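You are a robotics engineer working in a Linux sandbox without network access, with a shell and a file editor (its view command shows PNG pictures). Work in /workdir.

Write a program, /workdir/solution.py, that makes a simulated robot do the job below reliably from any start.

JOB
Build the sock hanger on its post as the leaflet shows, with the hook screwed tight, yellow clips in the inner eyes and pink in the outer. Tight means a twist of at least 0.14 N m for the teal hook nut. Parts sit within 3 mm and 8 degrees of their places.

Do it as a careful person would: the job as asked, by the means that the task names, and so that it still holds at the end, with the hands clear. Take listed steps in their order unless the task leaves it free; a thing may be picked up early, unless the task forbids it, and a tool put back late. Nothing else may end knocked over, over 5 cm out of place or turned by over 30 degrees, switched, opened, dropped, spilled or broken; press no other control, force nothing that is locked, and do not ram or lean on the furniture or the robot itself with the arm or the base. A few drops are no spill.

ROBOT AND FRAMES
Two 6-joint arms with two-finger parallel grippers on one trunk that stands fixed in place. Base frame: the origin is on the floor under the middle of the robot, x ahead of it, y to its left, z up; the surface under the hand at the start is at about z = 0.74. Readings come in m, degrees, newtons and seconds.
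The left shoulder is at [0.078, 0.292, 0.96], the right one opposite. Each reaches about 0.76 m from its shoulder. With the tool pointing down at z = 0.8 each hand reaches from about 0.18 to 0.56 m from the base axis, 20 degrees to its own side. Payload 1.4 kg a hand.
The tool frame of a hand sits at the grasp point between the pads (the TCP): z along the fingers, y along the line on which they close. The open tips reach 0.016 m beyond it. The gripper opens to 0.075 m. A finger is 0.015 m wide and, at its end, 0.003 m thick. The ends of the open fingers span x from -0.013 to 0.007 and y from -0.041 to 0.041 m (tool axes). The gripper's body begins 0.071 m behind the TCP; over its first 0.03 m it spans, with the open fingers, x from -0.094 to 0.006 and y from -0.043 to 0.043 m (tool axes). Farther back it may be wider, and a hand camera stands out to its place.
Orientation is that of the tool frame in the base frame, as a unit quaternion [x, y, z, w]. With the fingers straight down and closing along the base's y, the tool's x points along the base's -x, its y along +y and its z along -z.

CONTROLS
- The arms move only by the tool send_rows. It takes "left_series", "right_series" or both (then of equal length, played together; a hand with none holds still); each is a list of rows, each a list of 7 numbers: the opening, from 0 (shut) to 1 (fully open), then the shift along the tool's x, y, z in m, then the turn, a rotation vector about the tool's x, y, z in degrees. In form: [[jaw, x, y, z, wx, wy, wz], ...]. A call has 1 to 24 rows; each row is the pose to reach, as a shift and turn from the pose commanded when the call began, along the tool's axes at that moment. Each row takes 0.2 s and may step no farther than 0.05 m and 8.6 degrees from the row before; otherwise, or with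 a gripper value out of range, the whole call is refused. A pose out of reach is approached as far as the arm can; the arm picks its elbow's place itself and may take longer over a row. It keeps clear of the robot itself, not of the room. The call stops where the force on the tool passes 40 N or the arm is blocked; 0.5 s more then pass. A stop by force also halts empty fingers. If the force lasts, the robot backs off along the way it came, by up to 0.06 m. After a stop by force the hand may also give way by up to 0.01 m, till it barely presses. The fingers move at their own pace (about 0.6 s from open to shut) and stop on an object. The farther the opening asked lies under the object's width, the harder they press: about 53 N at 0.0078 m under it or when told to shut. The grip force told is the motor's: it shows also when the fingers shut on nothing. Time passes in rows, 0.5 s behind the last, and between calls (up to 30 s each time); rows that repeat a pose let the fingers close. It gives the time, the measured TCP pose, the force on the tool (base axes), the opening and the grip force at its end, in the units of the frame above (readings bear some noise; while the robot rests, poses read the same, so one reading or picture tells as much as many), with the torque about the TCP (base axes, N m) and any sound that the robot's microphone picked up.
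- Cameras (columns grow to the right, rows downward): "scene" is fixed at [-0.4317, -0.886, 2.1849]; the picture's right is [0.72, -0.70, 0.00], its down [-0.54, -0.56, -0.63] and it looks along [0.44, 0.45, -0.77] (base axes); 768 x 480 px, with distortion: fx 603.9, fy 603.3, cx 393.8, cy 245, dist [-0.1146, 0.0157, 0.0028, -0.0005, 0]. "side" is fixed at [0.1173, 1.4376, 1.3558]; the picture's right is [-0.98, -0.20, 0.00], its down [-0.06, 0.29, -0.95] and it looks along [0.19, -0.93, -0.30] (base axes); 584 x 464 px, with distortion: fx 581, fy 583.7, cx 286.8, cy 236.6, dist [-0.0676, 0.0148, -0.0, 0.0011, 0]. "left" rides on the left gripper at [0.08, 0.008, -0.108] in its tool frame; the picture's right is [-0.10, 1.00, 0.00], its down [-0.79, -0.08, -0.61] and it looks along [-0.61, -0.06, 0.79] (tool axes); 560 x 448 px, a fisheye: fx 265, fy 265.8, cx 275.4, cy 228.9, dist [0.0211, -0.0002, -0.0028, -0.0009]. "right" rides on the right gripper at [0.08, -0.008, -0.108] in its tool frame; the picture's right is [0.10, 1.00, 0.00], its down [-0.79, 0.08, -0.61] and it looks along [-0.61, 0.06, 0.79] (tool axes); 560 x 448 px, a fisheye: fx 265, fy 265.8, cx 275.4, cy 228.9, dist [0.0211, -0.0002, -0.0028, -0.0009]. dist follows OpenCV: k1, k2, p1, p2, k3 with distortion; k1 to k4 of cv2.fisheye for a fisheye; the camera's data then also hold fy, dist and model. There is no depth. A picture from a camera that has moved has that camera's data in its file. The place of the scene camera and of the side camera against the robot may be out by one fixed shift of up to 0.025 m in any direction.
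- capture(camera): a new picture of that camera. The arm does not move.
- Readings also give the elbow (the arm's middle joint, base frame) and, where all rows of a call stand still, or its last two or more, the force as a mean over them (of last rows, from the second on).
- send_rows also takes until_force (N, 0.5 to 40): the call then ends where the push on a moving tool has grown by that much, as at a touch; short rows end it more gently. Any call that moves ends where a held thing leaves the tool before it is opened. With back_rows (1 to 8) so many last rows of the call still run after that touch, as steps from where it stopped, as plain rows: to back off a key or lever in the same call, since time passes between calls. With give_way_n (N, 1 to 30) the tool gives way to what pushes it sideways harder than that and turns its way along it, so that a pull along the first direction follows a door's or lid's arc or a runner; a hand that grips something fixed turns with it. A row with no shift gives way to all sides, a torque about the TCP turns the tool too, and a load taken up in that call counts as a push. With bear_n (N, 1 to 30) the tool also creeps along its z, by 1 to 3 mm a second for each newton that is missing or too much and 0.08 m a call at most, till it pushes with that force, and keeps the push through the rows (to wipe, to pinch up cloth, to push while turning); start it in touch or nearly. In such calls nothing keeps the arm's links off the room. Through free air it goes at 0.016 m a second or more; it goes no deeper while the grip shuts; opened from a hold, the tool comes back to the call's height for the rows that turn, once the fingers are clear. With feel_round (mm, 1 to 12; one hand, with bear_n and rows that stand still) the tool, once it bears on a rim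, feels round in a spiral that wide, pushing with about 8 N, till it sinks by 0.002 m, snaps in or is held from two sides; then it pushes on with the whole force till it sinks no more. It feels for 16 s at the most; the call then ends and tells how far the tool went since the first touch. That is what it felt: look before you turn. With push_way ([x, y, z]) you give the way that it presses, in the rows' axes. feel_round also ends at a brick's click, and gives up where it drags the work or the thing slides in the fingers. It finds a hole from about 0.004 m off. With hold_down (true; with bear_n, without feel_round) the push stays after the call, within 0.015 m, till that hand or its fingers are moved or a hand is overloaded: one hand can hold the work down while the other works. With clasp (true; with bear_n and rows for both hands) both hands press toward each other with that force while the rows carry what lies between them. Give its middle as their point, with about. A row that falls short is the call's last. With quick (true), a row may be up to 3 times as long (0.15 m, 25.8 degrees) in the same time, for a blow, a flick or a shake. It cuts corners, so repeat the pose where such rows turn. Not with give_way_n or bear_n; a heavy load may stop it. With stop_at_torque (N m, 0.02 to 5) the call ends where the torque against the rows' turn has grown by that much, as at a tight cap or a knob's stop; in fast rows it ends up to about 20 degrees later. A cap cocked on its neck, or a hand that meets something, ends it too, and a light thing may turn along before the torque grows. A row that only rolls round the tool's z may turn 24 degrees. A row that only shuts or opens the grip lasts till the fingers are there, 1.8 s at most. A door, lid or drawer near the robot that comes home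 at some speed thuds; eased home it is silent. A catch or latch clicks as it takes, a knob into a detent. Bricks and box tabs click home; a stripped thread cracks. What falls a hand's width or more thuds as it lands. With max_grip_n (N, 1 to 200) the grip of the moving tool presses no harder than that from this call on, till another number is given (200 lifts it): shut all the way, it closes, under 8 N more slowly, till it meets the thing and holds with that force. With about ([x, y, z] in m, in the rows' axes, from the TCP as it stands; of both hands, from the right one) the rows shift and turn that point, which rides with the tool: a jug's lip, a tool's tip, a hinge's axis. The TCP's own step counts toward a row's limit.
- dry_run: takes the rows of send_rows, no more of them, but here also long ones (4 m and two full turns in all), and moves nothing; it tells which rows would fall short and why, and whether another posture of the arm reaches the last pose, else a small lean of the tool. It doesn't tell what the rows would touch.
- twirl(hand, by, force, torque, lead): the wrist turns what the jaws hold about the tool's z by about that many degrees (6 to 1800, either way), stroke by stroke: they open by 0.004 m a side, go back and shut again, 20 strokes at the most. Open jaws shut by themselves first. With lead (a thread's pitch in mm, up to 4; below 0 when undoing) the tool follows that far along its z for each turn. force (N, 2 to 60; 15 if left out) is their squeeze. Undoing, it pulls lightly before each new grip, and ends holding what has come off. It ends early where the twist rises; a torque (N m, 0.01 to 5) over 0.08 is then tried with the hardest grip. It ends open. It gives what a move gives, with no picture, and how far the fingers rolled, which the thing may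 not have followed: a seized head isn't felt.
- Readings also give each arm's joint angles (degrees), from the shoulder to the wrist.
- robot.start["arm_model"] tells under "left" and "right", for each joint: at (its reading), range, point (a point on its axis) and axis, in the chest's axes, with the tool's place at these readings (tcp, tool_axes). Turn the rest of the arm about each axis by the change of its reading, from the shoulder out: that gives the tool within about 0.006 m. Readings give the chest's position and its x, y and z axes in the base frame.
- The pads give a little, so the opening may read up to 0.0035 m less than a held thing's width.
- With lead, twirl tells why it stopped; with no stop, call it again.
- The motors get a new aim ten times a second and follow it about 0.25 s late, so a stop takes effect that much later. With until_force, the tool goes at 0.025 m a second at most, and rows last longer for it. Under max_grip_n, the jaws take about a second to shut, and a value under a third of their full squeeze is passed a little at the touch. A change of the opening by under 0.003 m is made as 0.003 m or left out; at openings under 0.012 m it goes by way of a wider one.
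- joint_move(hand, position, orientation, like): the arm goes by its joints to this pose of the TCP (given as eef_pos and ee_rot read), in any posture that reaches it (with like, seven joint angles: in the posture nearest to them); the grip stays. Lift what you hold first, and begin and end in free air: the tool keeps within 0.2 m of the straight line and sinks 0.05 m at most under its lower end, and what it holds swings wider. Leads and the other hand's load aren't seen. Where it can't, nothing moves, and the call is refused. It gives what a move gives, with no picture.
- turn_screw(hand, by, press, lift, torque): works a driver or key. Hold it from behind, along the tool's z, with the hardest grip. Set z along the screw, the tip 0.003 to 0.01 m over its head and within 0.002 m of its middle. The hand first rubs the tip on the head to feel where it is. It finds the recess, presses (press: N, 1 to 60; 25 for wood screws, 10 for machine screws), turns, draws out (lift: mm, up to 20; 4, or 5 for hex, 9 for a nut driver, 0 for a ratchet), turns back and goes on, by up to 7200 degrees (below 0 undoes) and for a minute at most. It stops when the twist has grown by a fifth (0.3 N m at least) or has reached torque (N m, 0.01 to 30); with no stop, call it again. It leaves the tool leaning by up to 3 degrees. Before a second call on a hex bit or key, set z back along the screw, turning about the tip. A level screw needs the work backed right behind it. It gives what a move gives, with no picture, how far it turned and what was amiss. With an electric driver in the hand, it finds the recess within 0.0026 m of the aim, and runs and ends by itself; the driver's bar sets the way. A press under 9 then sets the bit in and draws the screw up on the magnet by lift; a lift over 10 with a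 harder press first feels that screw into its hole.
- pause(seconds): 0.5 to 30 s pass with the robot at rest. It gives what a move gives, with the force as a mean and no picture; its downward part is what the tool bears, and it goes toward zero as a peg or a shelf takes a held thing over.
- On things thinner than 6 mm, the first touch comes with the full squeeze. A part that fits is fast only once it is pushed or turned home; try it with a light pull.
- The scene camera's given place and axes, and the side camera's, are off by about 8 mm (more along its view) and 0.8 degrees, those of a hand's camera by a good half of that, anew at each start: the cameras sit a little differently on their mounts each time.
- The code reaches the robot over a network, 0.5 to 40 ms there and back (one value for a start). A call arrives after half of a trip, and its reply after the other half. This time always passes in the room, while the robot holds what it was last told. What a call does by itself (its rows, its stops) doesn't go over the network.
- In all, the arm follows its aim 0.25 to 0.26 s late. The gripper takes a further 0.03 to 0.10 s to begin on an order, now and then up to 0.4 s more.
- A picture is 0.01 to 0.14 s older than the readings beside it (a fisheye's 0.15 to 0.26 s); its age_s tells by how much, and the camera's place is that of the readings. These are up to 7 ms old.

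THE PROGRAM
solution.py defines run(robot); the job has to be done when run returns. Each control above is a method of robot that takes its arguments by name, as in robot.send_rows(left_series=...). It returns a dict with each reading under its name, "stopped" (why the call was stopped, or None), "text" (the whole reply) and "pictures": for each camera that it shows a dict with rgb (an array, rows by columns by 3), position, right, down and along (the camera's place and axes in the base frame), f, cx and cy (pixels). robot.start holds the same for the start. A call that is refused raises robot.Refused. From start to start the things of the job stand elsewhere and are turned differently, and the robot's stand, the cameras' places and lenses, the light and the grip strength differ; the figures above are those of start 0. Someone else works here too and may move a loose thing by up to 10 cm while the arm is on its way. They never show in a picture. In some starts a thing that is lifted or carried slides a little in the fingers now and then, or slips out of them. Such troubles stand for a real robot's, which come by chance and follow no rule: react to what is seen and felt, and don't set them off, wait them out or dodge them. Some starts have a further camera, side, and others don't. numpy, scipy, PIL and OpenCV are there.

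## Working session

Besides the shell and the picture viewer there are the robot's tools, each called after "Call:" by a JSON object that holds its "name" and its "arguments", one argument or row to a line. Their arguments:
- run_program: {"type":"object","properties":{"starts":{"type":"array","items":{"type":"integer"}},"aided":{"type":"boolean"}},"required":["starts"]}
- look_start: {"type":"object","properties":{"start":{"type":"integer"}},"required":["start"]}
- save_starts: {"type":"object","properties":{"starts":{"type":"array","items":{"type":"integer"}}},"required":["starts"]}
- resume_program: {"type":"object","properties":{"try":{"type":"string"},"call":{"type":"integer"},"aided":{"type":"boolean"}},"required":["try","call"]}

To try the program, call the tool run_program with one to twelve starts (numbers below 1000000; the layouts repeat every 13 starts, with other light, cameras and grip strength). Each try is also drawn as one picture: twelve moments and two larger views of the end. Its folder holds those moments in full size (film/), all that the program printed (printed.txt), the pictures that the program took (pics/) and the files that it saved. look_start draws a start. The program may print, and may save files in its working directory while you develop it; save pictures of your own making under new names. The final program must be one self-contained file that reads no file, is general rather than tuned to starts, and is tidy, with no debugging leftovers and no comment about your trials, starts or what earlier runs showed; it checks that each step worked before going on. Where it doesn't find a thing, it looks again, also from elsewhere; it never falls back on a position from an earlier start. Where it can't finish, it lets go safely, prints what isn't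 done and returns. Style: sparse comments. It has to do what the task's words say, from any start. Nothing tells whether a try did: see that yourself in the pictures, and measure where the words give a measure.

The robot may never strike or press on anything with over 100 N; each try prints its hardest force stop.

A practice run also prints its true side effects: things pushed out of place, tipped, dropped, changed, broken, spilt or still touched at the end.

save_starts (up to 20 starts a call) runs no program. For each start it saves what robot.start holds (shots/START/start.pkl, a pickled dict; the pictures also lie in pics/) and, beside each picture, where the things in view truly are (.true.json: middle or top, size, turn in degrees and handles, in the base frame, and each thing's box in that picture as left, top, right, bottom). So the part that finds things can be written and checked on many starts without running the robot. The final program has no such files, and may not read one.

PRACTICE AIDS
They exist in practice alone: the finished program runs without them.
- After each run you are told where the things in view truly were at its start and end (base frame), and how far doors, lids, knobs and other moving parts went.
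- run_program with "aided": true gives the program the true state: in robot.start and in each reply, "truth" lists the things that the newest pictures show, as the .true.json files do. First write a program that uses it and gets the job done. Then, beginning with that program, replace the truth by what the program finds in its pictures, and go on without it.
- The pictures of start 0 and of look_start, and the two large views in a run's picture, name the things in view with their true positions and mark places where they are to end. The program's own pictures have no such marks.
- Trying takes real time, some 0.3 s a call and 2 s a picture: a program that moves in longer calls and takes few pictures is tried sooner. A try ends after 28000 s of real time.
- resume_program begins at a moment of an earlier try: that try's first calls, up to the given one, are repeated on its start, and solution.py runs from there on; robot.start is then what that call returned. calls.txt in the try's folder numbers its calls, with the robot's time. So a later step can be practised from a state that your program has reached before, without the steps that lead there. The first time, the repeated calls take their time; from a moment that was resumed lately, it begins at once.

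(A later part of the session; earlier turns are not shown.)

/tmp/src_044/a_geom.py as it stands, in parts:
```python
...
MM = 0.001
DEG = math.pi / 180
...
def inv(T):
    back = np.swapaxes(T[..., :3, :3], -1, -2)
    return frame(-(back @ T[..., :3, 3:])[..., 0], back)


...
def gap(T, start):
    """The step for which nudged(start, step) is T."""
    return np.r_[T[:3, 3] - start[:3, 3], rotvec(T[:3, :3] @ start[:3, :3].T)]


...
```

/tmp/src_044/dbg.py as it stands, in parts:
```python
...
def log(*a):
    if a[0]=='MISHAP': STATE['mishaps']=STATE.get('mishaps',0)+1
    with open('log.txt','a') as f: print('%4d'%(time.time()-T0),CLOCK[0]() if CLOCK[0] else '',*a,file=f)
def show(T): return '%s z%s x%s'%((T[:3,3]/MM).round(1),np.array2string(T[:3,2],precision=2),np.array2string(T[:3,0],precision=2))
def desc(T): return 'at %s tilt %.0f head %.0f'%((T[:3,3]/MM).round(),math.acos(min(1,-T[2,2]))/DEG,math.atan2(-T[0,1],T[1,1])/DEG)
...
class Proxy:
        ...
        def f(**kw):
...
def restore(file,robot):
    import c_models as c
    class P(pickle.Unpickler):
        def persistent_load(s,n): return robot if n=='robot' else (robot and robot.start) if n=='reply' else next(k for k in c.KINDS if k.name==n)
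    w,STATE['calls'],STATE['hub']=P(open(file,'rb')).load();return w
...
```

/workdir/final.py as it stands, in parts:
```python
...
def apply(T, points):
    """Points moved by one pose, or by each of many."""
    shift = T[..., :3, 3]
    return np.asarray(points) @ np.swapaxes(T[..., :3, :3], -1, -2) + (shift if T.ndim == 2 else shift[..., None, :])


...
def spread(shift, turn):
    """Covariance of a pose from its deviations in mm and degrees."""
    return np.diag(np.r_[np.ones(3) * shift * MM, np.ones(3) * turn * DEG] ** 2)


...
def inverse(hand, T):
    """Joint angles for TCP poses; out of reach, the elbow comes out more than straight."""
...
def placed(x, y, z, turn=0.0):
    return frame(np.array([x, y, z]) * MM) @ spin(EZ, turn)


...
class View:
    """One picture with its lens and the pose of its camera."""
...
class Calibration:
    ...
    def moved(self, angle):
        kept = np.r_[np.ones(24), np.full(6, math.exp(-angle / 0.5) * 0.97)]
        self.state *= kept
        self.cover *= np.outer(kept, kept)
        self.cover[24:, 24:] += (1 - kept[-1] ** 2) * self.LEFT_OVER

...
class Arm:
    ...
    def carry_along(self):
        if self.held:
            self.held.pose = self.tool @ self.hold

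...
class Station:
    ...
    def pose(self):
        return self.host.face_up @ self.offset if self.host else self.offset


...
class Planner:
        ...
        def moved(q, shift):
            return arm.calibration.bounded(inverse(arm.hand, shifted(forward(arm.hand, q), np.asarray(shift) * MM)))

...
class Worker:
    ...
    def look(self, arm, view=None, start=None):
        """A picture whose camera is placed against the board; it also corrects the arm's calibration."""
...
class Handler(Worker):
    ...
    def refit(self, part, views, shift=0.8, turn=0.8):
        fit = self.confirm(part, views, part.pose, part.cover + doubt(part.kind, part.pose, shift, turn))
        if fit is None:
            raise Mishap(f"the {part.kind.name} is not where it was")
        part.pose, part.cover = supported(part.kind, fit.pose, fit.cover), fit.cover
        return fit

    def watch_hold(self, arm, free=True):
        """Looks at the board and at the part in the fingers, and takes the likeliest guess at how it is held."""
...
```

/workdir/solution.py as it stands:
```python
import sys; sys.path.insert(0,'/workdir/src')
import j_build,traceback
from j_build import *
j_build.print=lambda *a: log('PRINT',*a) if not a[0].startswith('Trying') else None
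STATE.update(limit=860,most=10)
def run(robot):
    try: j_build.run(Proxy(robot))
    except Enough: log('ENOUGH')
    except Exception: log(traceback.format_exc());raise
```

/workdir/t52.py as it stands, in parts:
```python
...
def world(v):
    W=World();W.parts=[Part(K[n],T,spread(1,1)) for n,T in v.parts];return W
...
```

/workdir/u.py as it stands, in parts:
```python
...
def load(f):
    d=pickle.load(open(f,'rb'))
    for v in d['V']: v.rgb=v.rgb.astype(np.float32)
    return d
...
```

```bash
cd /workdir; cp final.py solution.py; grep -nE "MISHAP|STOPPED|STUCK|PRINT|STEP hook" runs/045_start3006/log.txt | cut -c1-220; echo; grep -nE "MISHAP|STOPPED|STUCK|PRINT|STEP hook" runs/045_start2032/log.txt | cut -c1-220; cat rl.sh
```

```text
108: 471 c84 t186 MISHAP the hand was held up
526:1722 c418 t684 STEP hook nut [136.2 351.2 765.4] z[-0.81 -0.56 -0.16] x[-0.57  0.82  0.03] left at [126. 344. 770.] tilt 39 head 35 c15.4 [-113.8  -28.2  765.5] z[-0.49  0.85 -0.21] x[0.87 0.5  0.  ]
547:1774 c437 t718 STEP hook nut [-112.7  -29.9  765.3] z[-0.48  0.86 -0.16] x[0.86 0.5  0.08] right at [-121.  -17.  772.] tilt 49 head -60 c7.8 [  0.    0.  841.4] z[0. 0. 1.] x[1. 0. 0.]

112: 641 c130 t296 MISHAP the hand was stopped: None
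251:1307 c249 t542 MISHAP the hand was held up
496:1860 c444 t783 STEP hook nut [104.2 271.6 766.9] z[ 0.94  0.14 -0.3 ] x[ 0.19 -0.97  0.15] left at [112. 274. 774.] tilt 15 head 11 c14.9 [-75.6 336.4 765.5] z[-0.   -0.98 -0.21] x[-1.  0.  0.]
518:1935 c462 t815 STEP hook nut [-75.2 337.2 765.5] z[-0.01 -0.99 -0.17] x[-1.   -0.    0.05] left at [-75. 324. 770.] tilt 30 head -90 c7.6 [  0.    0.  841.4] z[0. 0. 1.] x[1. 0. 0.]
#!/bin/bash
# rl.sh RUNDIR [exclude] : compact log
grep -v -E " (FOUND|CHECKP${2:+|$2})" runs/$1*/log.txt -h | sed -E 's/^ *[0-9]+ //; s/ t[0-9]+ / /; s/ +/ /g; s/\. / /g; s/\.\]/]/g; s/\[ /[/g; s/ \]/]/g; s/ x\[[^]]*\]//g; s/-0 /0 /g; s/hanger //; s/(yellow|pink) clip/\1/; s/confirm/cf/; s/mine-true/m-t/; s/\.0 tilt/ tilt/' | cut -c1-130
```

```bash
cd /workdir; ./rl.sh 045_start3006 | awk '{c=substr($1,2)+0} c>=437&&c<=475' | cut -c1-150; ./rl.sh 045_start2032 | awk '{c=substr($1,2)+0} c>=462&&c<=495' | cut -c1-150
```

```text
c437 look l 0.98 196 span 9 [0 -0.4 0.4 -0.1 0 0.1]
c437 cf hook nut 0.91 96 abs 0.00 [1.1 -1.7 -0.2 4.8 -2.4 0.1]
c437 TRUTH [-132 5 759] yaw -150 tilt 99 m-t [0.3 -0.9 0.1]
c437 STEP hook nut [-112.7 -29.9 765.3] z[-0.48 0.86 -0.16] right at [-121 -17 772] tilt 49 head -60 c7.8 [0 0 841.4] z[0 0 1]
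c444 look r 0.82 193 span 9 [0.6 -1 0.3 -0.3 0 0]
c444 cf hook nut 0.87 86 abs 0.00 [0.2 0 -0.2 -0.1 -0.1 0.1]
c446 look r 0.92 204 span 9 [0.2 -0.4 0 -0.1 0 -0]
c446 cf hook nut 0.87 84 abs 0.00 [0.2 -0.4 0 -0.1 -0.1 -0]
c448 grip 27.0 of 27.6 miss [0 -0.8 0.4]
c450 look r 0.88 226 span 9 [0.7 -0.5 0.1 0 -0.1 -0.1]
c450 cf hook nut 0.98 86 abs 0.00 [-0.7 0.8 -0.2 0.9 -0.5 -0.4]
c450 TRUTH [-131 5 788] yaw -150 tilt 99 m-t [0.4 0.2 0.1]
c454 look r 0.89 261 span 9 [-0.3 -1 -0.8 -0.2 0.1 -0.1]
c454 cf hook nut 0.89 59 abs 0.00 [-0.4 0.3 1.9 0.8 1 -1.1]
c454 cf hook nut 0.89 58 abs 0.00 [-0.4 -1.7 4.7 5.6 1 -1.1]
c454 TRUTH [-1 0 910] yaw 180 tilt 1 m-t [0.2 0.7 1.3]
c456 look r 0.89 227 span 9 [-0.1 0.2 -0.2 0 0.1 0]
c456 cf hook nut 0.82 59 abs 0.00 [-0.3 0 1.9 0.5 1 -1.1]
c456 cf hook nut 0.82 59 abs 0.00 [-0.4 0.2 7.2 2.6 1 -1]
c456 TRUTH [0 0 887] yaw 180 tilt 1 m-t [-0.1 -0.3 1.1]
c456 line 6.6 [-0.3 -0.7 -1.9] [-0.6 0.3] 
c458 look r 0.90 228 span 9 [0.2 -0.8 -0.1 0 0 -0.1]
c458 cf hook nut 0.85 60 abs 0.00 [-0.4 0 2 0.7 1.1 -1.1]
c458 cf hook nut 0.77 48 abs 0.00 [-0.4 0.2 7.3 2.8 1 -1]
c458 TRUTH [-1 0 881] yaw 180 tilt 1 m-t [0.8 0.8 0.4]
c458 seat [-0.1 0.9 0.5 0.2 -0.2 -0] [-0.1 -0.5 1.7]
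c461 look r 0.90 273 span 9 [0.7 1 -0.8 -0.1 -0.1 0.1]
c461 cf hook nut 0.98 82 abs 0.00 [0.3 -0.2 -0.4 0.3 0.2 0]
c461 TRUTH [0 0 881] yaw 180 tilt 0 m-t [0.4 -0.5 -0.6]
c467 look r 0.95 452 span 9 [0.6 1.4 0.1 -0.1 -0.2 -0]
c469 look r 0.93 288 span 9 [-0.4 -0.6 0.3 -0.1 0.1 0]
c469 cf hook nut 0.97 176 abs 0.00 [0.1 0.4 0.1 -0.2 -0.4 -0.3]
c469 TRUTH [0 0 881] yaw 180 tilt 0 m-t [0.3 0.1 -0.5]
c469 screw right 13.392497753751096 10.0
c473 look r 0.86 398 span 9 [-2.9 -0.1 -1.2 -0.1 0.2 -0.1]
c473 cf hook nut 1.00 68 abs 0.00 [1.4 0.3 -0.6 0 0.3 0.3]
c473 TRUTH [0 0 881] yaw 180 tilt 0 m-t [1.7 0.3 -1.1]
c462 look l 0.94 225 span 9 [-0.5 -0.1 0 0 0.1 0]
c462 cf hook nut 0.93 87 abs 0.00 [0.4 0.9 0 -2.3 2.9 0.2]
c462 TRUTH [-75 298 759] yaw 1 tilt 100 m-t [-0.4 0.4 -0.2]
c462 STEP hook nut [-75.2 337.2 765.5] z[-0.01 -0.99 -0.17] left at [-75 324 770] tilt 30 head -90 c7.6 [0 0 841.4] z[0 0 1]
c465 look l 0.96 164 span 9 [0.6 -1.3 -0.8 -0.1 0 -0]
c465 cf hook nut 0.94 112 abs 0.00 [0 0.4 0.3 0 0.2 0.4]
c467 look l 0.94 160 span 9 [0 -0.6 -0.2 0 0 -0.1]
c467 cf hook nut 0.94 99 abs 0.00 [-0.1 0.1 0.1 -0.2 0.3 0.1]
c469 grip 26.4 of 27.6 miss [-0.1 0.1 -0.8]
c471 look l 0.98 161 span 9 [0.6 0.4 -0.2 0 0 0]
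c471 cf hook nut 1.00 56 abs 0.00 [0.2 -0.4 0.8 0.6 -0.3 -0.7]
c471 TRUTH [-75 298 785] yaw 1 tilt 100 m-t [-0.4 1 -0.3]
c476 look l 0.92 140 span 9 [0 1.3 0.8 0 -0.1 0.2]
c476 cf hook nut 0.83 49 abs 0.00 [0.1 -0.6 0 -2.3 -0.3 0]
c476 cf hook nut 0.81 47 abs 0.00 [0 1.2 2 -4.7 -0.3 0.1]
c476 TRUTH [-1 1 914] yaw -1 tilt 1 m-t [0.2 0.4 -0.8]
c478 look l 0.94 193 span 9 [-0.6 0 0.1 0 0.1 -0]
c478 cf hook nut 0.75 42 abs 0.00 [0.1 0.1 0.1 -0.8 -0.7 0]
c478 cf hook nut 0.79 44 abs 0.00 [0.1 0 4.9 -1.1 -0.5 0]
c478 TRUTH [-2 1 889] yaw -1 tilt 3 m-t [-0.2 0.2 -0.1]
c478 line 6.6 [-2.2 2.4 -1.1] [1.9 -0] 
c481 look l 0.94 185 span 9 [-0.4 0.2 -0.1 0 0 -0]
c481 cf hook nut 0.75 40 abs 0.00 [0 -0.3 -0.3 -2.7 -0.3 0]
c481 cf hook nut 0.71 37 abs 0.00 [0.3 -0.5 4.8 -2.4 -0.5 0]
c481 TRUTH [-1 0 890] yaw -1 tilt 1 m-t [-0.1 0.8 -0.8]
c481 line 6.6 [-1.3 -0.5 -0.7] [-1.9 0.4] 
c484 look l 0.96 190 span 9 [0.2 0.2 0.1 0 -0.1 0.1]
c484 cf hook nut 0.69 38 abs 0.00 [0.1 0 0 -1.3 -0.8 0.1]
c484 cf hook nut 0.67 37 abs 0.00 [0.1 -0.1 4.8 -1.5 -0.7 0.1]
c484 TRUTH [1 -1 891] yaw -1 tilt 3 m-t [-0.8 1.1 -0.7]
c484 line 6.6 [0.6 1.1 0.4] [1.5 -0.4] 
c486 look l 0.83 186 span 9 [-0.3 -0.2 0 -0.1 0 -0]
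c486 cf hook nut 0.57 23 abs 0.00 [0.1 -0.6 0.1 -2.3 -0.7 -0.1]
c486 cf hook nut 0.60 24 abs 0.00 [0.2 -0.5 5 -2.3 -0.7 -0.1]
c486 cf hook nut 0.67 24 abs 0.00 [-0.4 -6.2 2.2 -8.5 0.9 -1.8]
c486 TRUTH [0 -1 881] yaw 0 tilt 1 m-t [0.1 -0.1 -1.1]
c486 seat [0.2 -1.8 -0.9 -0.9 -0.1 0.1] [0.3 -0.3 1.2]
c489 look l 0.94 212 span 9 [-0.7 0.2 0.2 0.1 0.1 -0]
c489 cf hook nut 0.92 102 abs 0.00 [-0.4 0 -0.1 0.4 -0.2 -0.1]
c489 TRUTH [0 0 881] yaw -1 tilt 0 m-t [-0.6 -0.3 -0.3]
c493 look r 0.90 130 span 9 [-1.5 -3 -0.4 -0.4 0.4 0]
c495 ENOUGH
```

```bash
cd /workdir; ls runs/045_start3006/cp; cat t95.py | head -60; cat src/d_view.py
```

```text
117.pkl
149.pkl
174.pkl
193.pkl
231.pkl
256.pkl
283.pkl
302.pkl
327.pkl
34.pkl
348.pkl
377.pkl
413.pkl
437.pkl
461.pkl
68.pkl
94.pkl
"""compare replays"""
import sys,glob,pickle,numpy as np
R=[]
for tag in sys.argv[1:]:
    r={}
    for f in glob.glob('/tmp/hold_%s_?.pkl'%tag): r.update(pickle.load(open(f,'rb')))
    R.append(r)
    for ly in (0,1):
        e=np.concatenate([np.linalg.norm(x[:,:2],axis=1) for k,x in r.items() if k[2]==ly])
        print(tag,'lying' if ly else 'upright',len(e),'lost',np.isnan(e).sum(),'pct',np.nanpercentile(e,[50,75,90,95]).round(2),'>2.5:',(e>2.5).sum(),'>4:',(e>4).sum())
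for k in sorted(R[0]):
    es=[np.linalg.norm(r[k][:,:2],axis=1) for r in R[-2:]]
    if any(np.isnan(e).any() or e.max()>3.5 for e in es):
        print('%s:%d'%k[:2],int(k[2]),' | '.join(' '.join('%.0f'%x for x in e) for e in es))
from c_models import *


# ---------------------------------------------------------------- pictures

PAINT = np.array([[120, 120, 120], [135, 127, 116], [205, 170, 125], [225, 225, 230], [45, 165, 175],
                  [230, 200, 40], [235, 135, 190], [30, 30, 33], [100, 100, 110], [175, 175, 180]], float)


def tint(rgb):
    """Hue and saturation, and a little of the brightness: a measure that shade hardly changes."""
    light = rgb.mean(-1, keepdims=True)
    return (rgb - light) / (light + 25) + 0.05 * np.log(light + 25)


def unclipped(rgb):
    """Undoes the camera's compression of highlights."""
    return rgb + 0.085 * np.maximum(rgb - 195, 0) ** 2


def contrast_table():
    """For each pair of colours, the mix of tints that steps by about one between them."""
    step = tint(PAINT)[:, None] - tint(PAINT)[None]
    for pair in ((WHITE, GREY), (WHITE, RIM), (RIM, GREY), (BLACK, GREY), (BLACK, WHITE), (BLACK, RIM), (BLACK, ROOM)):
        for a, b in (pair, pair[::-1]):
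            step[a, b] = step[a, b].mean()
    step[STEEL] = step[:, STEEL] = 0
    for colour in (GREY, WOOD, WHITE, RIM):
        step[colour, ROOM] = step[ROOM, colour] = 0
    return step / np.maximum((step ** 2).sum(-1, keepdims=True), 1e-9)


CONTRAST = contrast_table()


class View:
    """One picture with its lens and the pose of its camera."""

    def __init__(self, picture):
        self.rgb = np.asarray(picture["rgb"], np.float32)
        self.focal = np.array([picture["f"], picture.get("fy", picture["f"])])
        self.middle = np.array([picture["cx"], picture["cy"]])
        self.dist = np.asarray(picture.get("dist", np.zeros(5)), float)
        self.fisheye = picture.get("model") == "fisheye"
        axes = np.column_stack([picture[name] for name in ("right", "down", "along")])
        self.pose = frame(picture["position"], Rotation.from_matrix(axes).as_matrix())
        self.mount, self.width = np.eye(4), 0.0
        self.white, self.grey, self.casts = np.ones(3, np.float32), 130.0, []

    def bent(self, angle):
        return angle * np.polyval(np.r_[self.dist[3::-1], 1], angle ** 2)

    def pixels(self, local):
        if self.fisheye:
            side = np.hypot(local[..., :1], local[..., 1:2]) + 1e-12
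            flat = local[..., :2] / side * self.bent(np.minimum(np.arctan2(side, local[..., 2:]), 1.6))
        else:
            flat = np.clip(local[..., :2] / np.maximum(local[..., 2:], 1e-3), -1.2, 1.2)
            flat = flat * np.polyval([self.dist[1], self.dist[0], 1], (flat ** 2).sum(-1, keepdims=True))
        return flat * self.focal + self.middle

    def project(self, points):
        return self.pixels((points - self.pose[:3, 3]) @ self.pose[:3, :3])

    def rays(self, pixels):
        flat = (pixels - self.middle) / self.focal
        size = np.linalg.norm(flat, axis=-1, keepdims=True) + 1e-12
        true = size.copy()
        for _ in range(5):
            true += size - (self.bent(true) if self.fisheye
                            else true * np.polyval([self.dist[1], self.dist[0], 1], true ** 2))
        angle = true if self.fisheye else np.arctan(true)
        return np.concatenate([flat / size * np.sin(angle), np.cos(angle)], axis=-1) @ self.pose[:3, :3].T

    def on_level(self, pixels, z):
        rays = self.rays(pixels)
        return self.pose[:3, 3] + rays * ((z - self.pose[2, 3]) / np.minimum(rays[..., 2:], -1e-3))

    def inside(self, pixels, margin=4):
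        ok = ((pixels > margin) & (pixels < np.array(self.rgb.shape[1::-1]) - 1 - margin)).all(-1)
        if self.fisheye:
            ok &= np.linalg.norm(pixels - self.middle, axis=-1) < 1.06 * self.focal[0] - margin
        return ok

    def sample(self, pixels, image=None):
        pixels = pixels.astype(np.float32)
        return cv2.remap(self.rgb if image is None else image, pixels[..., 0], pixels[..., 1], cv2.INTER_LINEAR,
                         borderMode=cv2.BORDER_REPLICATE)

    @property
    def tool(self):
        return self.pose @ inv(self.mount)

    def render(self, items, step=3):
        """Distance, colour and item that each pixel should show, with the gripper in view."""
        height, width = self.rgb.shape[:2]
        pixels = np.stack(np.meshgrid(np.arange(0, width, step), np.arange(0, height, step)), -1) + (step - 1) / 2
        maps = Scene(items + gripper_items(self.tool, self.width)).cast(self.pose[:3, 3], self.rays(pixels.reshape(-1, 2)))
        maps[0][~self.inside(pixels, 1).ravel()] = 0
        return [m.reshape(pixels.shape[:2]).repeat(step, 0).repeat(step, 1)[:height, :width] for m in maps]

    def balance(self, before, items):
        """Takes the mat, in this picture and the earlier ones, as the measure of colour cast and brightness."""
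        mat = self.rgb[self.render(items, 6)[1] == GREY]
        self.white, self.grey, self.casts = before.white, before.grey, before.casts
        if len(mat) > 12000:
            cast = (np.median(mat, 0) + 1) / PAINT[GREY]
            self.casts = self.casts + [cast / cast.mean()]
            self.white, self.grey = np.float32(np.median(self.casts, 0)), np.percentile(mat[:, 1], 70)

    def mask(self, colour, leeway=0.0):
        r, g, b = np.moveaxis(cv2.GaussianBlur(self.rgb, (0, 0), 0.7) / self.white, -1, 0)
        light = (r + g + b) / 3 + 10
        red, yellow, margin = (r - g) / light, (g - b) / light, 4 / light - leeway
        if colour == TEAL:
            return (red < -0.12 - margin) & (abs(yellow) < 0.3)
        if colour == PINK:
            return (red > 0.11 + margin) & (red - 3.5 * yellow > 0.37 + 2 * margin)
        if colour == YELLOW:
            return yellow > 0.27 + 0.68 * np.maximum(red, 0) + margin
        if colour == WOOD:
            return (b < 0.85 * r) & (g < r) & (g > b) & (g > 0.6 * self.grey)
        if leeway:
            return (yellow < 0.06) | (g > 1.2 * self.grey) & (b > 0.8 * r)
        return (b > 0.83 * r) & (g > 0.83 * r) & (r > 0.88 * g) & (g > 1.25 * self.grey) & (yellow < 0.09)

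    def possible(self, colour):
        """Pixels that may be of the colour, in glare or in shade."""
        return self.mask(colour, 0.1) | (self.rgb.max(-1) < 0.35 * self.grey) | (np.median(self.rgb, -1) > 236)


class Outline:
    """The visible outline of some of a scene's items, with the picture's edge strength across it."""

    def __init__(self, view, scene, indices, span, most=900):
        self.view, self.span = view, span
        eye = view.pose[:3, 3]
        found = []
        for i in indices:
            shape, T = scene.items[i]
            sight = unit(shape.edges[:, 0] - apply(inv(T), eye))
            facing = np.einsum("nj,nkj->kn", sight, shape.edges[:, 2:4])
            # The walls of a clip that is seen end-on mirror what lies behind them.
            mirrors = np.isin(shape.edge_colour, (YELLOW, PINK)) & (abs(sight[:, 2]) > 0.95) & (facing.min(0) > -0.45)
            keep = np.nonzero((facing.prod(0) < 0) & ~mirrors)[0]
            edges = shape.edges[keep] @ T[:3, :3].T
            edges[:, 0] += T[:3, 3]
            found.append((edges, shape.edge_colour[keep], np.full(len(keep), i), keep))
        edges, colour, item, number = map(np.concatenate, zip(*found))
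        points = edges[:, 0]
        pixels = view.project(points)
        normal = unit(view.project(points + 1e-4 * edges[:, 1]) - pixels)[:, ::-1] * [1, -1]
        outward = view.project(points + 1e-4 * (edges[:, 2] + edges[:, 3])) - pixels
        normal *= np.sign((normal * outward).sum(1))[:, None]
        keep = np.nonzero(view.inside(pixels))[0]
        keep = keep[::max(1, len(keep) // (2 * most))]
        probes = pixels[keep] + np.array([-0.3, -2.0, 0.6, 2.5])[:, None, None] * normal[keep]
        depth, seen, _ = (a.reshape(4, -1) for a in scene.cast(eye, view.rays(probes.reshape(-1, 2))))
        distance = np.linalg.norm(points[keep] - eye, axis=1)
        clear = ((seen[0] == colour[keep]) & (seen[1] == seen[0]) & (seen[2] == seen[3])
                 & (depth[0] > distance - 6 * MM) & (depth[2] > distance - 6 * MM)
                 & CONTRAST[colour[keep], seen[2]].any(1))
        keep, self.beyond = keep[clear], seen[2][clear]
        self.points, self.pixels, self.normal = points[keep], pixels[keep], normal[keep]
        self.item, self.colour, self.number = item[keep], colour[keep], number[keep]
        self.offsets = np.arange(-span, span + 0.01, 0.5 if span < 8 else 1.0)
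        self.strength, self.steep = self.profiles() if len(keep) else np.zeros((2, 0, len(self.offsets)))

    def profiles(self):
        """Across the outline: how far the colours step the expected way, and how steeply they change at all."""
        step = self.offsets[1] - self.offsets[0]
        taps = np.arange(-6, 7) * step
        offsets = np.arange(-self.span + taps[0], self.span - taps[0] + 0.01, step)
        spots = self.pixels[:, None] + offsets[:, None] * self.normal[:, None]
        across = self.normal[:, None, ::-1] * [0.9, -0.9]
        colours = (self.view.sample(spots + across) + self.view.sample(spots - across)) / 2

        def slope(values, width):
            kernel = -taps * np.exp(-0.5 * (taps / width) ** 2)
            return np.lib.stride_tricks.sliding_window_view(values, len(taps), axis=1) @ (kernel / kernel[:6].sum())

        strength = slope(np.einsum("nkc,nc->nk", tint(unclipped(colours)), CONTRAST[self.colour, self.beyond]), 1.3)
        either_way = np.isin(self.colour, (WHITE, RIM)) & np.isin(self.beyond, (WHITE, RIM, GREY)) & ((self.colour == RIM) | (self.beyond == RIM))
        strength[either_way] = abs(strength[either_way])
        change = slope(colours, 0.3 + 0.8 * step)
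        steep = np.linalg.norm(change - 0.6 * change.mean(-1, keepdims=True), axis=-1)
        return strength * self.view.inside(spots[:, 6:-6], 2), steep

    def slopes(self, origin):
        """Pixels that each point moves outward for a shift of the item and a turn about the origin."""
        shift = np.stack([((self.view.project(self.points + 1e-5 * e) - self.pixels) * self.normal).sum(1) / 1e-5
                          for e in np.eye(3)], axis=1)
        return np.hstack([shift, np.cross(self.points - origin, shift)])

    def matches(self, expected, width):
        """Offset of the best edge near the expected one, and how well it shows."""
        before, steep, after = self.steep[:, :-2], self.steep[:, 1:-1], self.steep[:, 2:]
        trust = ((steep >= before) & (steep > after)) * np.clip(self.strength[:, 1:-1] / 0.3 - 0.3, 0, 1)
        near = np.exp(-0.5 * ((self.offsets[1:-1] - expected[:, None]) / width) ** 2)
        best = np.arange(len(steep)), (trust * np.sqrt(steep) * near).argmax(1)
        curve = np.minimum(before[best] - 2 * steep[best] + after[best], -1e-9)
        fine = np.clip(0.5 * (before[best] - after[best]) / curve, -0.5, 0.5)
        return self.offsets[1:-1][best[1]] + fine * (self.offsets[1] - self.offsets[0]), trust[best]


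def best_overlay(outlines, slopes, mean, cover, tries=1200):
    """The step that lays the outlines best on edges, searched within the given spread."""
    rng = np.random.default_rng(0)
    weight = np.linalg.inv(cover)
    J = np.concatenate(slopes)
    offsets = outlines[0].offsets
    strength = np.clip(np.concatenate([o.strength for o in outlines]), -0.1, 0.5).astype(np.float32)
    pick = rng.permutation(len(J))[:260]
    J, strength = J[pick], np.pad(strength[pick], ((0, 0), (1, 1)))
    steps = rng.multivariate_normal(mean, cover, 2 * tries)
    for blur in (4.0, 3.0, 2.0, 1.5, 1.0):
        soft = cv2.GaussianBlur(strength, (0, 1), blur) * math.sqrt(blur)
        k = np.clip((steps @ J.T - offsets[0]) / (offsets[1] - offsets[0]) + 1.5, 0, len(offsets) + 1).astype(int)
        score = soft[np.arange(len(J)), k].mean(1) - 0.001 * ((steps - mean) @ weight * (steps - mean)).sum(1)
        best = steps[np.argsort(-score)[:30]]
        jitter = np.linalg.inv(J.T @ J / len(J) / (0.6 * blur) ** 2 + 4 * weight)
        steps = best[rng.integers(30, size=tries)] + rng.multivariate_normal(0 * mean, jitter, tries)
    return best[0]


def settle(outlines, slopes, mean, cover, step, widths):
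    """Robust least squares for the step; also its covariance and the share of the outline that was found."""
    J, weight = np.concatenate(slopes), np.linalg.inv(cover)
    noise = 0.5 ** 2 * (1 + len(J) / 60)
    for width in widths:
        offset, trust = map(np.concatenate, zip(*(o.matches(s @ step, width) for o, s in zip(outlines, slopes))))
        for _ in range(3):
            w = trust * np.maximum(1 - ((offset - J @ step) / (1.5 * width)) ** 2, 0) ** 2
            information = J.T @ (J * w[:, None]) / noise + weight
            step = np.linalg.solve(information, J.T @ (w * offset) / noise + weight @ mean)
    return step, np.linalg.inv(information), (trust > 0) & (abs(offset - J @ step) < 1.2)


class Fit:
    def __init__(self, pose, cover, hits):
        self.pose, self.cover, self.count, self.total = pose, cover, int(hits.sum()), len(hits)
        self.share = hits.mean() if len(hits) else 0.0


def align(trace, prior, cover, sign=1, start=None, spans=(30, 6, 3)):
    """The pose, near the prior, at which trace(pose, span) gives outlines that lie on the pictures' edges."""
    pose = prior if start is None else start
    fit = Fit(pose, cover, np.zeros(0, bool))
    for span in spans:
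        outlines = trace(pose, span)
        slopes = [sign * o.slopes(pose[:3, 3]) for o in outlines]
        if sum(map(len, slopes)) < 8:
            return Fit(pose, cover, np.zeros(0, bool))
        mean, step = gap(prior, pose), np.zeros(6)
        if span > 8:
            step = best_overlay(outlines, slopes, mean, cover)
        step, posterior, hits = settle(outlines, slopes, mean, cover, step, {6: (3, 2, 1.5), 3: (1.5, 1)}.get(span, (3, 2)))
        pose = nudged(pose, step)
        fit = Fit(pose, posterior, hits)
    return fit


def anneal(score, poses, schedule, rng, kept=40, tries=900, freedom=1):
    """Improves poses by trying ever smaller steps from the best ones; the best come first."""
    for shift, turn, blur in schedule:
        values = score(poses, blur)
        best = np.argsort(-values)[:kept]
        parents, values = poses[best], values[best]
        steps = rng.normal(size=(tries, 6)) * rng.uniform(0.3, 1.2, (tries, 1)) * np.sqrt(np.diag(spread(shift, turn)))
        poses = np.concatenate([parents, nudged(parents[rng.integers(len(parents), size=tries)], steps * freedom)])
    return parents, values
```

```bash
cd /workdir; mkdir -p /tmp/rp; cat > t97.py <<'EOF'
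"""replay failed 044_start3006 nut pictures with the dev run's calibration"""
import sys,glob,os,json,numpy as np,cv2
sys.path.insert(0,'/workdir/src')
os.chdir('/tmp/rp'); open('log.txt','w')
from j_build import *
import dbg
R='/workdir/runs/044_start3006'
w=dbg.restore('/workdir/runs/045_start3006/cp/437.pkl',None)
fs=sorted((f for f in glob.glob(R+'/pics/*.json') if not os.path.basename(f).startswith('000')),key=lambda f:int(os.path.basename(f).split('_')[0]))
def pic(f):
    j=json.load(open(f)); j['rgb']=cv2.imread(f[:-4]+'png')[...,::-1]; return j
arm=w.arms[1]
import re
q0=np.radians([-27.7,29.5,88.6,60.8,0.8,-27.5])
M=np.eye(4);s=-1;M[:3,0]=[-.1*s,1,0];M[:3,1]=[-.79,-.08*s,-.61];M[:3,2]=[-.61,-.06*s,.79];M[:3,3]=[.08,.008*s,-.108]
u,_,v=np.linalg.svd(M[:3,:3]);M[:3,:3]=u@v
nut=w.world.of(NUT)[0]
G=GRASPS[NUT]
def setup(i,width):
    view=View(pic(fs[i])); q=inverse('right',view.pose@inv(M))
    arm.way=np.where(abs(q-arm.q)>.1*DEG,np.sign(q-arm.q),arm.way)
    arm.calibration.moved(np.linalg.norm(q-arm.q)); arm.q=q; arm.width=width
    def picture():
        view.pose,view.mount,view.width=arm.tool@arm.mount,arm.mount,arm.width
        return view
    arm.picture=picture; arm.carry_along()
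for i in (154,155):
    log('---',i);setup(i,41.6*MM); w.refit(nut,[w.look(arm)],2,2); log(show(nut.pose),desc(arm.tool))
hold=inv(arm.tool)@nut.pose
tool=arm.tool@placed(0,0,16)
arm.held,arm.grip=nut,27*MM
w2=dbg.restore('/workdir/runs/045_start3006/cp/461.pkl',None)
arm.hold=w2.arms[1].holds[0]; arm.holds=[arm.hold]
for i in range(156,171):
    log('---',i);setup(i,27*MM)
    try: w.watch_hold(arm)
    except Mishap as m: log('MISHAP',m)
    log('nut',show(nut.pose),'tool',desc(arm.tool),'hold',gap(arm.hold,w2.arms[1].holds[0])/U, 'q',arm.q/DEG)
EOF
python3 t97.py; sed -E 's/^ *[0-9]+ +//; s/ +/ /g' /tmp/rp/log.txt | cut -c1-200
```

```text
--- 154
look r 0.94 209 span 9 [-0.2 -0.5 1.4 -0.3 0. 0.1]
confirm hook nut 0.87 81 abs 0.00 [-0.5 0.1 -0.4 -0.2 -0.3 -0.1]
[-113.4 -29.3 765.4] z[-0.48 0.86 -0.16] x[0.86 0.5 0.09] at [-134. -2. 792.] tilt 50 head -61
--- 155
look r 0.85 181 span 9 [ 0.4 -0.7 -0.4 -0.1 0.1 -0.1]
confirm hook nut 0.87 76 abs 0.00 [-0.1 -0.1 -0.1 0.2 0.1 0. ]
[-113.5 -29.4 765.3] z[-0.48 0.86 -0.16] x[0.86 0.5 0.09] at [-129. -8. 781.] tilt 50 head -60
--- 156
look r 0.88 243 span 9 [ 0.4 0.3 0.1 0.1 -0. -0. ]
confirm hook nut 0.91 81 abs 0.00 [-0.5 0.7 0.9 1.1 -1.4 -0.1]
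nut [-111.8 -27.3 795.6] z[-0.47 0.87 -0.15] x[0.86 0.49 0.12] tool at [-119. -15. 801.] tilt 49 head -60 hold [-0.1 -0. -1.3 -1.1 0.3 1.4] q [ 37.4 29.7 116.1 32.4 50.1 104.4]
--- 157
look r 0.90 265 span 9 [-1.2 -0.1 0.3 -0.1 0.3 0.1]
confirm hook nut 0.89 65 abs 0.00 [-0.1 -0.8 1.4 0.5 0.5 -2. ]
confirm hook nut 0.40 21 abs 0.04 [ 0.4 2.6 -7.6 6.8 1.6 -1.1]
nut [ -1.9 0.1 870.3] z[0.01 0. 1. ] x[ 1. -0. -0.01] tool at [ -2. -8. 883.] tilt 49 head -88 hold [ 0.5 -0.1 -1.5 -1.1 0.6 1.7] q [ -2.7 50.3 75.6 54.5 -48.3 85.9]
--- 158
look r 0.89 234 span 9 [ 0.7 -0.6 -0.2 -0.1 -0. -0.1]
confirm hook nut 0.73 47 abs 0.00 [-0. 2.1 2.1 3.1 0.8 -2. ]
confirm hook nut 0.62 40 abs 0.00 [ 0.1 2.3 7.6 5.3 -0.4 0. ]
confirm hook nut 0.64 41 abs 0.00 [-0. 2.3 2.2 3.3 0.9 -2.4]
nut [ -1.9 3.4 848.1] z[ 0.01 -0.05 1. ] x[ 1. 0. -0.01] tool at [ -2. -7. 860.] tilt 50 head -88 hold [ 3. 0. 0.2 -1.1 3.1 1.8] q [ -2.6 52.7 77. 50.9 -48.5 85.4]
--- 159
look r 0.87 209 span 9 [-0.6 0.3 0.6 0. 0.1 0.3]
confirm hook nut 0.85 60 abs 0.00 [ 0. -1.2 1.5 0.2 0.2 -1.9]
confirm hook nut 0.61 39 abs 0.00 [ 0.1 2.5 8.1 5.6 0.1 -1.6]
nut [ -1. -5. 848.6] z[-0. 0.05 1. ] x[1. 0. 0.] tool at [ -1. -12. 861.] tilt 47 head -88 hold [ 0.3 -0. -1.9 -1.2 0.2 1.5] q [ -2.5 51.4 77.1 50.8 -46.1 86. ]
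--- 160
look r 0.91 244 span 9 [ 0.5 -0. -0.1 -0.1 -0. -0.1]
confirm hook nut 0.79 56 abs 0.00 [ 0.1 -1.1 1.3 0.3 0.4 -1.9]
confirm hook nut 0.79 57 abs 0.00 [-0.1 -0.7 6.8 2.8 0.5 -1.8]
nut [ 0.5 0.5 849.4] z[0. 0. 1.] x[ 1. 0. -0.] tool at [ 1. -7. 862.] tilt 50 head -88 hold [ 0.3 0. -1.7 -1.2 0.3 1.5] q [ -2.6 52.7 76.5 50.9 -48.7 85.8]
--- 161
look r 0.91 233 span 9 [-0.7 0.3 -0. -0. 0.1 0.1]
confirm hook nut 0.69 43 abs 0.00 [ 0.1 2.2 1.7 3.1 0.7 -2.1]
confirm hook nut 0.70 43 abs 0.00 [-0. 2.4 7.4 5.3 0.6 -1.8]
confirm hook nut 0.68 42 abs 0.00 [-0. 2.3 1.9 3.3 0.8 -2.3]
nut [ 0.4 3.5 842.1] z[ 0.01 -0.05 1. ] x[ 1. -0. -0.01] tool at [ 1. -7. 854.] tilt 50 head -88 hold [ 2.7 0.2 0.6 -1.2 3.2 1.8] q [ -2.7 53.5 76.8 49.7 -48.6 85.7]
--- 162
look r 0.87 211 span 9 [ 0.4 -0.1 -1. -0.1 -0.1 0. ]
confirm hook nut 0.80 61 abs 0.00 [-0.1 -1.1 1.6 0.5 0.3 -1.7]
confirm hook nut 0.68 41 abs 0.00 [-0. 2.5 8.4 5.9 -0. -1.1]
nut [ -0.5 -6. 862. ] z[-0. 0.07 1. ] x[1. 0.01 0. ] tool at [ -0. -13. 875.] tilt 46 head -88 hold [ 0.4 -0.1 -1.9 -1.1 0.5 1.4] q [ -2.4 50. 75.2 54.5 -44.7 85.7]
--- 163
look r 0.89 249 span 9 [ 0.2 -0.7 0.8 0. 0. -0.2]
confirm hook nut 0.81 60 abs 0.00 [-0. -1.1 1.4 0.5 0.4 -1.7]
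confirm hook nut 0.61 39 abs 0.00 [ 0. 2.2 6.9 5.3 -0.3 -0. ]
nut [ 1.2 -0.3 858.6] z[ 0. -0.01 1. ] x[ 1. -0.01 -0. ] tool at [ 1. -8. 871.] tilt 50 head -89 hold [ 0.4 -0. -1.7 -1.1 0.5 1.4] q [ -2.8 51.7 76.4 51.8 -49. 86.2]
--- 164
look r 0.86 206 span 9 [-0.8 -0. -0.3 -0. 0.1 0.2]
confirm hook nut 0.77 59 abs 0.00 [ 0.1 -1.1 1.5 0.4 0.1 -1.8]
confirm hook nut 0.63 40 abs 0.00 [ 0.1 2.4 9.3 6.1 -0.3 -0.4]
confirm hook nut 0.77 58 abs 0.00 [ 0.1 -1.3 2.2 0.5 -0.1 -1.5]
nut [ 2. -7.9 861.8] z[0. 0.07 1. ] x[ 1. -0. -0.] tool at [ 2. -14. 875.] tilt 46 head -88 hold [ 0.3 0.1 -1.8 -1.2 0.4 1.3] q [ -2.6 50.3 74.7 54.4 -44.8 86.5]
--- 165
look r 0.88 223 span 9 [ 0.6 -0.3 0.4 0. -0. -0.2]
confirm hook nut 0.62 41 abs 0.00 [ 0.2 2.1 2. 3.1 0.3 -1.6]
confirm hook nut 0.62 40 abs 0.00 [ 0.2 2.3 7.7 5.7 0.2 -1.4]
confirm hook nut 0.62 40 abs 0.00 [ 0.1 2.1 2.5 3.3 0.4 -1.6]
nut [ 2.5 0.1 860. ] z[ 0.01 -0.01 1. ] x[ 1. -0.04 -0.01] tool at [ 2. -10. 872.] tilt 48 head -91 hold [ 2.9 0.1 0.2 -0.9 3.1 1.3] q [ -2.7 49. 79.2 49. -46.8 89.8]
--- 166
look r 0.89 239 span 9 [-0.1 0.2 -0.3 -0. -0. 0.1]
confirm hook nut 0.79 55 abs 0.00 [ 0.1 -1.1 1.6 0.5 0.1 -1.8]
confirm hook nut 0.66 41 abs 0.00 [-0. 2.2 8.2 5.7 0.5 -1.5]
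nut [ -0.9 -3.3 862.5] z[0. 0.02 1. ] x[ 1. -0. -0.] tool at [ -1. -10. 875.] tilt 48 head -88 hold [ 0.4 0.1 -1.9 -1.3 0.5 1.3] q [ -2.6 50.7 76. 53.7 -47.3 86. ]
--- 167
look r 0.91 242 span 9 [-0.5 -0.1 0.7 0.1 0.1 0.1]
confirm hook nut 0.62 38 abs 0.00 [ 0.1 2.1 2.3 3.2 0.5 -1.8]
confirm hook nut 0.63 39 abs 0.00 [ 0.1 2.2 8.3 5.6 0.5 -1.3]
confirm hook nut 0.64 39 abs 0.00 [ 0. 2.1 2.8 3.4 0.6 -1.8]
nut [ -0.3 -0.2 859.6] z[ 0.02 -0.03 1. ] x[ 1. -0.01 -0.02] tool at [ -0. -11. 871.] tilt 49 head -89 hold [ 3.1 0.1 0.1 -1. 3.2 1.5] q [ -2.6 51.4 76.1 52.8 -47.7 86.4]
--- 168
look r 0.89 211 span 9 [-0.1 -0.1 -0.5 -0.1 -0. 0. ]
confirm hook nut 0.78 58 abs 0.00 [ 0.1 -1.2 1.7 0.3 0.1 -1.8]
confirm hook nut 0.62 38 abs 0.00 [ 0.1 2.6 7.8 5.7 0.4 -1.5]
nut [ 1. -4.9 861. ] z[0. 0.07 1. ] x[ 1. -0. -0.] tool at [ 1. -11. 874.] tilt 45 head -88 hold [ 0.4 0. -2. -1.2 0.3 1.3] q [ -2.1 49.9 75.5 53.6 -44.5 87.1]
--- 169
look r 0.86 249 span 9 [ 0.5 -0. 0.4 -0. 0. -0.2]
confirm hook nut 0.79 57 abs 0.00 [ 0.1 -1.2 1.4 0.3 0.3 -1.8]
confirm hook nut 0.63 39 abs 0.00 [ 0.1 2. 8.1 5.6 0.5 -1.4]
nut [ 1.2 -1.5 859.1] z[-0. -0.01 1. ] x[ 1. -0.01 0. ] tool at [ 1. -9. 871.] tilt 50 head -89 hold [ 0.3 0.1 -1.8 -1.2 0.3 1.4] q [ -3. 51.8 76.4 51.9 -49.5 85.7]
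--- 170
look r 0.83 330 span 9 [ 0.9 0.2 1.5 -0. -0.2 -0. ]
confirm hook nut 0.79 70 abs 0.00 [-1.3 -0.9 1.1 1.5 1.3 -0.5]
confirm hook nut 0.79 70 abs 0.00 [-4.1 -2. 2.9 -0.3 5.9 -0.4]
confirm hook nut 0.78 69 abs 0.00 [-1.6 -1.1 1.2 1.9 1.5 -0.6]
nut [-78.6 8.1 803.7] z[-0.93 -0.36 -0.02] x[-0.36 0.93 0.04] tool at [-90. 4. 811.] tilt 42 head 22 hold [ 0.4 -0.3 -1.8 -1.1 0.6 1.7] q [ 22.4 15.9 137.5 -20.4 0.8 3.4]
```

```bash
cd /workdir; cat >> t97.py <<'EOF'
EOF
python3 - <<'EOF'
import re
s=open('/workdir/t97.py').read()
s=s.replace("    log('nut',show","""    for p in w.world.of(ARM)+w.world.of(DISC):
        f=w.world.fit(p.kind,[arm.view],p.pose,spread(4,4),p,spans=(14,6,3))
        if f.total>15: log('    part',p.kind.name,'%.2f'%f.share,f.count,(apply(f.pose,p.kind.centre)-p.centre)/MM,gap(f.pose,p.pose)[3:]/DEG)
    log('nut',show""")
open('/workdir/t97.py','w').write(s)
EOF
python3 t97.py; sed -E 's/^ *[0-9]+ +//; s/ +/ /g' /tmp/rp/log.txt | grep -E "^(---|part)" | cut -c1-200
python3 - <<'EOF'
import glob,os,cv2,numpy as np
R='/workdir/runs/044_start3006'
fs=sorted((f for f in glob.glob(R+'/pics/*.png') if not os.path.basename(f).startswith('000')),key=lambda f:int(os.path.basename(f).split('_')[0]))
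ims=[cv2.imread(fs[i]) for i in (160,161,163,165,169,170)]
cv2.imwrite('/workdir/v/a.png',np.vstack([np.hstack(ims[:3]),np.hstack(ims[3:])]))
EOF
```

```text
--- 154
--- 155
--- 156
part hanger arm 0.93 28 [ 4.9 0.1 -0.5] [-0.2 0.2 2.1]
part hanger arm 0.94 33 [ 0.2 2.6 -0.3] [-0. -0. 0.]
--- 157
part hanger arm 0.90 75 [ 0.2 3.3 -2.3] [0.9 0.5 1.4]
part hanger arm 0.97 96 [-1.2 5.1 -5. ] [ 3.1 -0.5 -0.7]
--- 158
part hanger arm 0.89 87 [ 0.9 4.3 -3.5] [ 0.5 -0. 1.2]
part hanger arm 0.95 99 [-1.2 4.9 -4.2] [ 2.3 0.2 -1. ]
part clamp disc 0.74 17 [-0.5 0.6 0.9] [ 0.5 -1.2 0. ]
--- 159
part hanger arm 0.92 89 [ 1.2 1.6 -4.6] [0.9 0.1 1. ]
part hanger arm 0.96 104 [-0.8 2.4 -4.9] [ 2.9 0. -0.9]
part clamp disc 0.76 35 [-0.2 -2.4 0.6] [2.9 1.3 0.1]
--- 160
part hanger arm 0.92 87 [ 1.1 4.1 -3.9] [1. 0.2 1.1]
part hanger arm 0.97 100 [-1. 5.1 -5.1] [ 3. 0.3 -0.5]
part clamp disc 0.81 21 [-0.2 0.5 0.8] [-0.1 -0.8 0. ]
--- 161
part hanger arm 0.93 92 [ 1. 3.4 -3.2] [0.9 0. 1.3]
part hanger arm 0.97 104 [-0.8 4.4 -4.4] [ 2.2 0.6 -0.8]
part clamp disc 0.81 25 [-0.1 0.1 0.8] [0.6 0.3 0. ]
--- 162
part hanger arm 0.97 86 [ 1.1 0.3 -2.2] [-7.8 4. 2.9]
part hanger arm 0.90 96 [-1.3 1.4 -3.6] [-5.7 -4.1 -2.3]
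part clamp disc 0.96 43 [-0.9 -7.7 24.7] [ 5.8 -0.5 0.1]
--- 163
part hanger arm 0.94 72 [ 4. 6.9 -4.3] [-7.5 6. 1.3]
part hanger arm 0.95 95 [-2. 6.5 -5.1] [-4.5 -6.6 1.5]
part clamp disc 0.76 26 [ 0.2 2.4 16.3] [-2.9 -1.4 -0.2]
--- 164
part hanger arm 0.92 80 [ 4.1 -1.4 -3.8] [-7.9 4. 2.3]
part hanger arm 0.95 105 [ 0.3 -1.9 -2.5] [-5.3 -5.5 -1.4]
part clamp disc 0.97 36 [ 1.4 -7.6 23.5] [-3.8 -1.1 0. ]
--- 165
part hanger arm 0.93 77 [ 6.8 0.9 -4. ] [-6.8 5.6 -0.2]
part hanger arm 0.93 99 [-0.3 3.2 -4.5] [-4. -5.8 0.9]
part clamp disc 0.95 40 [ 1.7 -2.6 21. ] [-2.7 -1.7 -0. ]
--- 166
part hanger arm 0.95 86 [ 3.7 1.7 -3.7] [-7.2 7. -1.3]
part hanger arm 0.94 101 [-5.5 2.5 -4.5] [-5.8 -7.1 1.9]
part clamp disc 0.97 35 [-1.6 -2.3 23.7] [-3. -1.3 0.1]
--- 167
part hanger arm 0.94 84 [ 3.7 1.2 -4.1] [-6.1 5.9 -1. ]
part hanger arm 0.94 102 [-4.9 1.9 -5. ] [-4.5 -6.5 2.3]
part clamp disc 0.94 34 [-0.9 -2.5 20.3] [-2.5 -0.6 0. ]
--- 168
part hanger arm 0.93 85 [ 4. -0.9 -3. ] [-6.8 4.9 0.8]
part hanger arm 0.95 103 [-2.8 -1.1 -3.3] [-5.1 -5.1 1.1]
part clamp disc 0.97 34 [ 0.5 -4.8 22.4] [-2.6 -0.7 0.1]
--- 169
part hanger arm 0.93 77 [ 5.8 4.8 -4.2] [-6.3 7.1 -0.6]
part hanger arm 0.95 104 [-3.4 4.1 -4.4] [-3.5 -7.7 3.2]
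part clamp disc 0.71 24 [-0.1 2.2 16. ] [-2.3 -3.3 -0.2]
--- 170
part hanger arm 0.17 4 [-0.1 -0.1 1. ] [-0.2 -0.5 -0.1]
part hanger arm 0.00 0 [0. 0. 0.] [0. 0. 0.]
part hanger arm 0.16 9 [-0.1 -0.3 -0.2] [ 0.5 -0.4 -0. ]
part hanger arm 0.04 2 [-0. -0. -0.3] [-0.1 -0.1 0. ]
```

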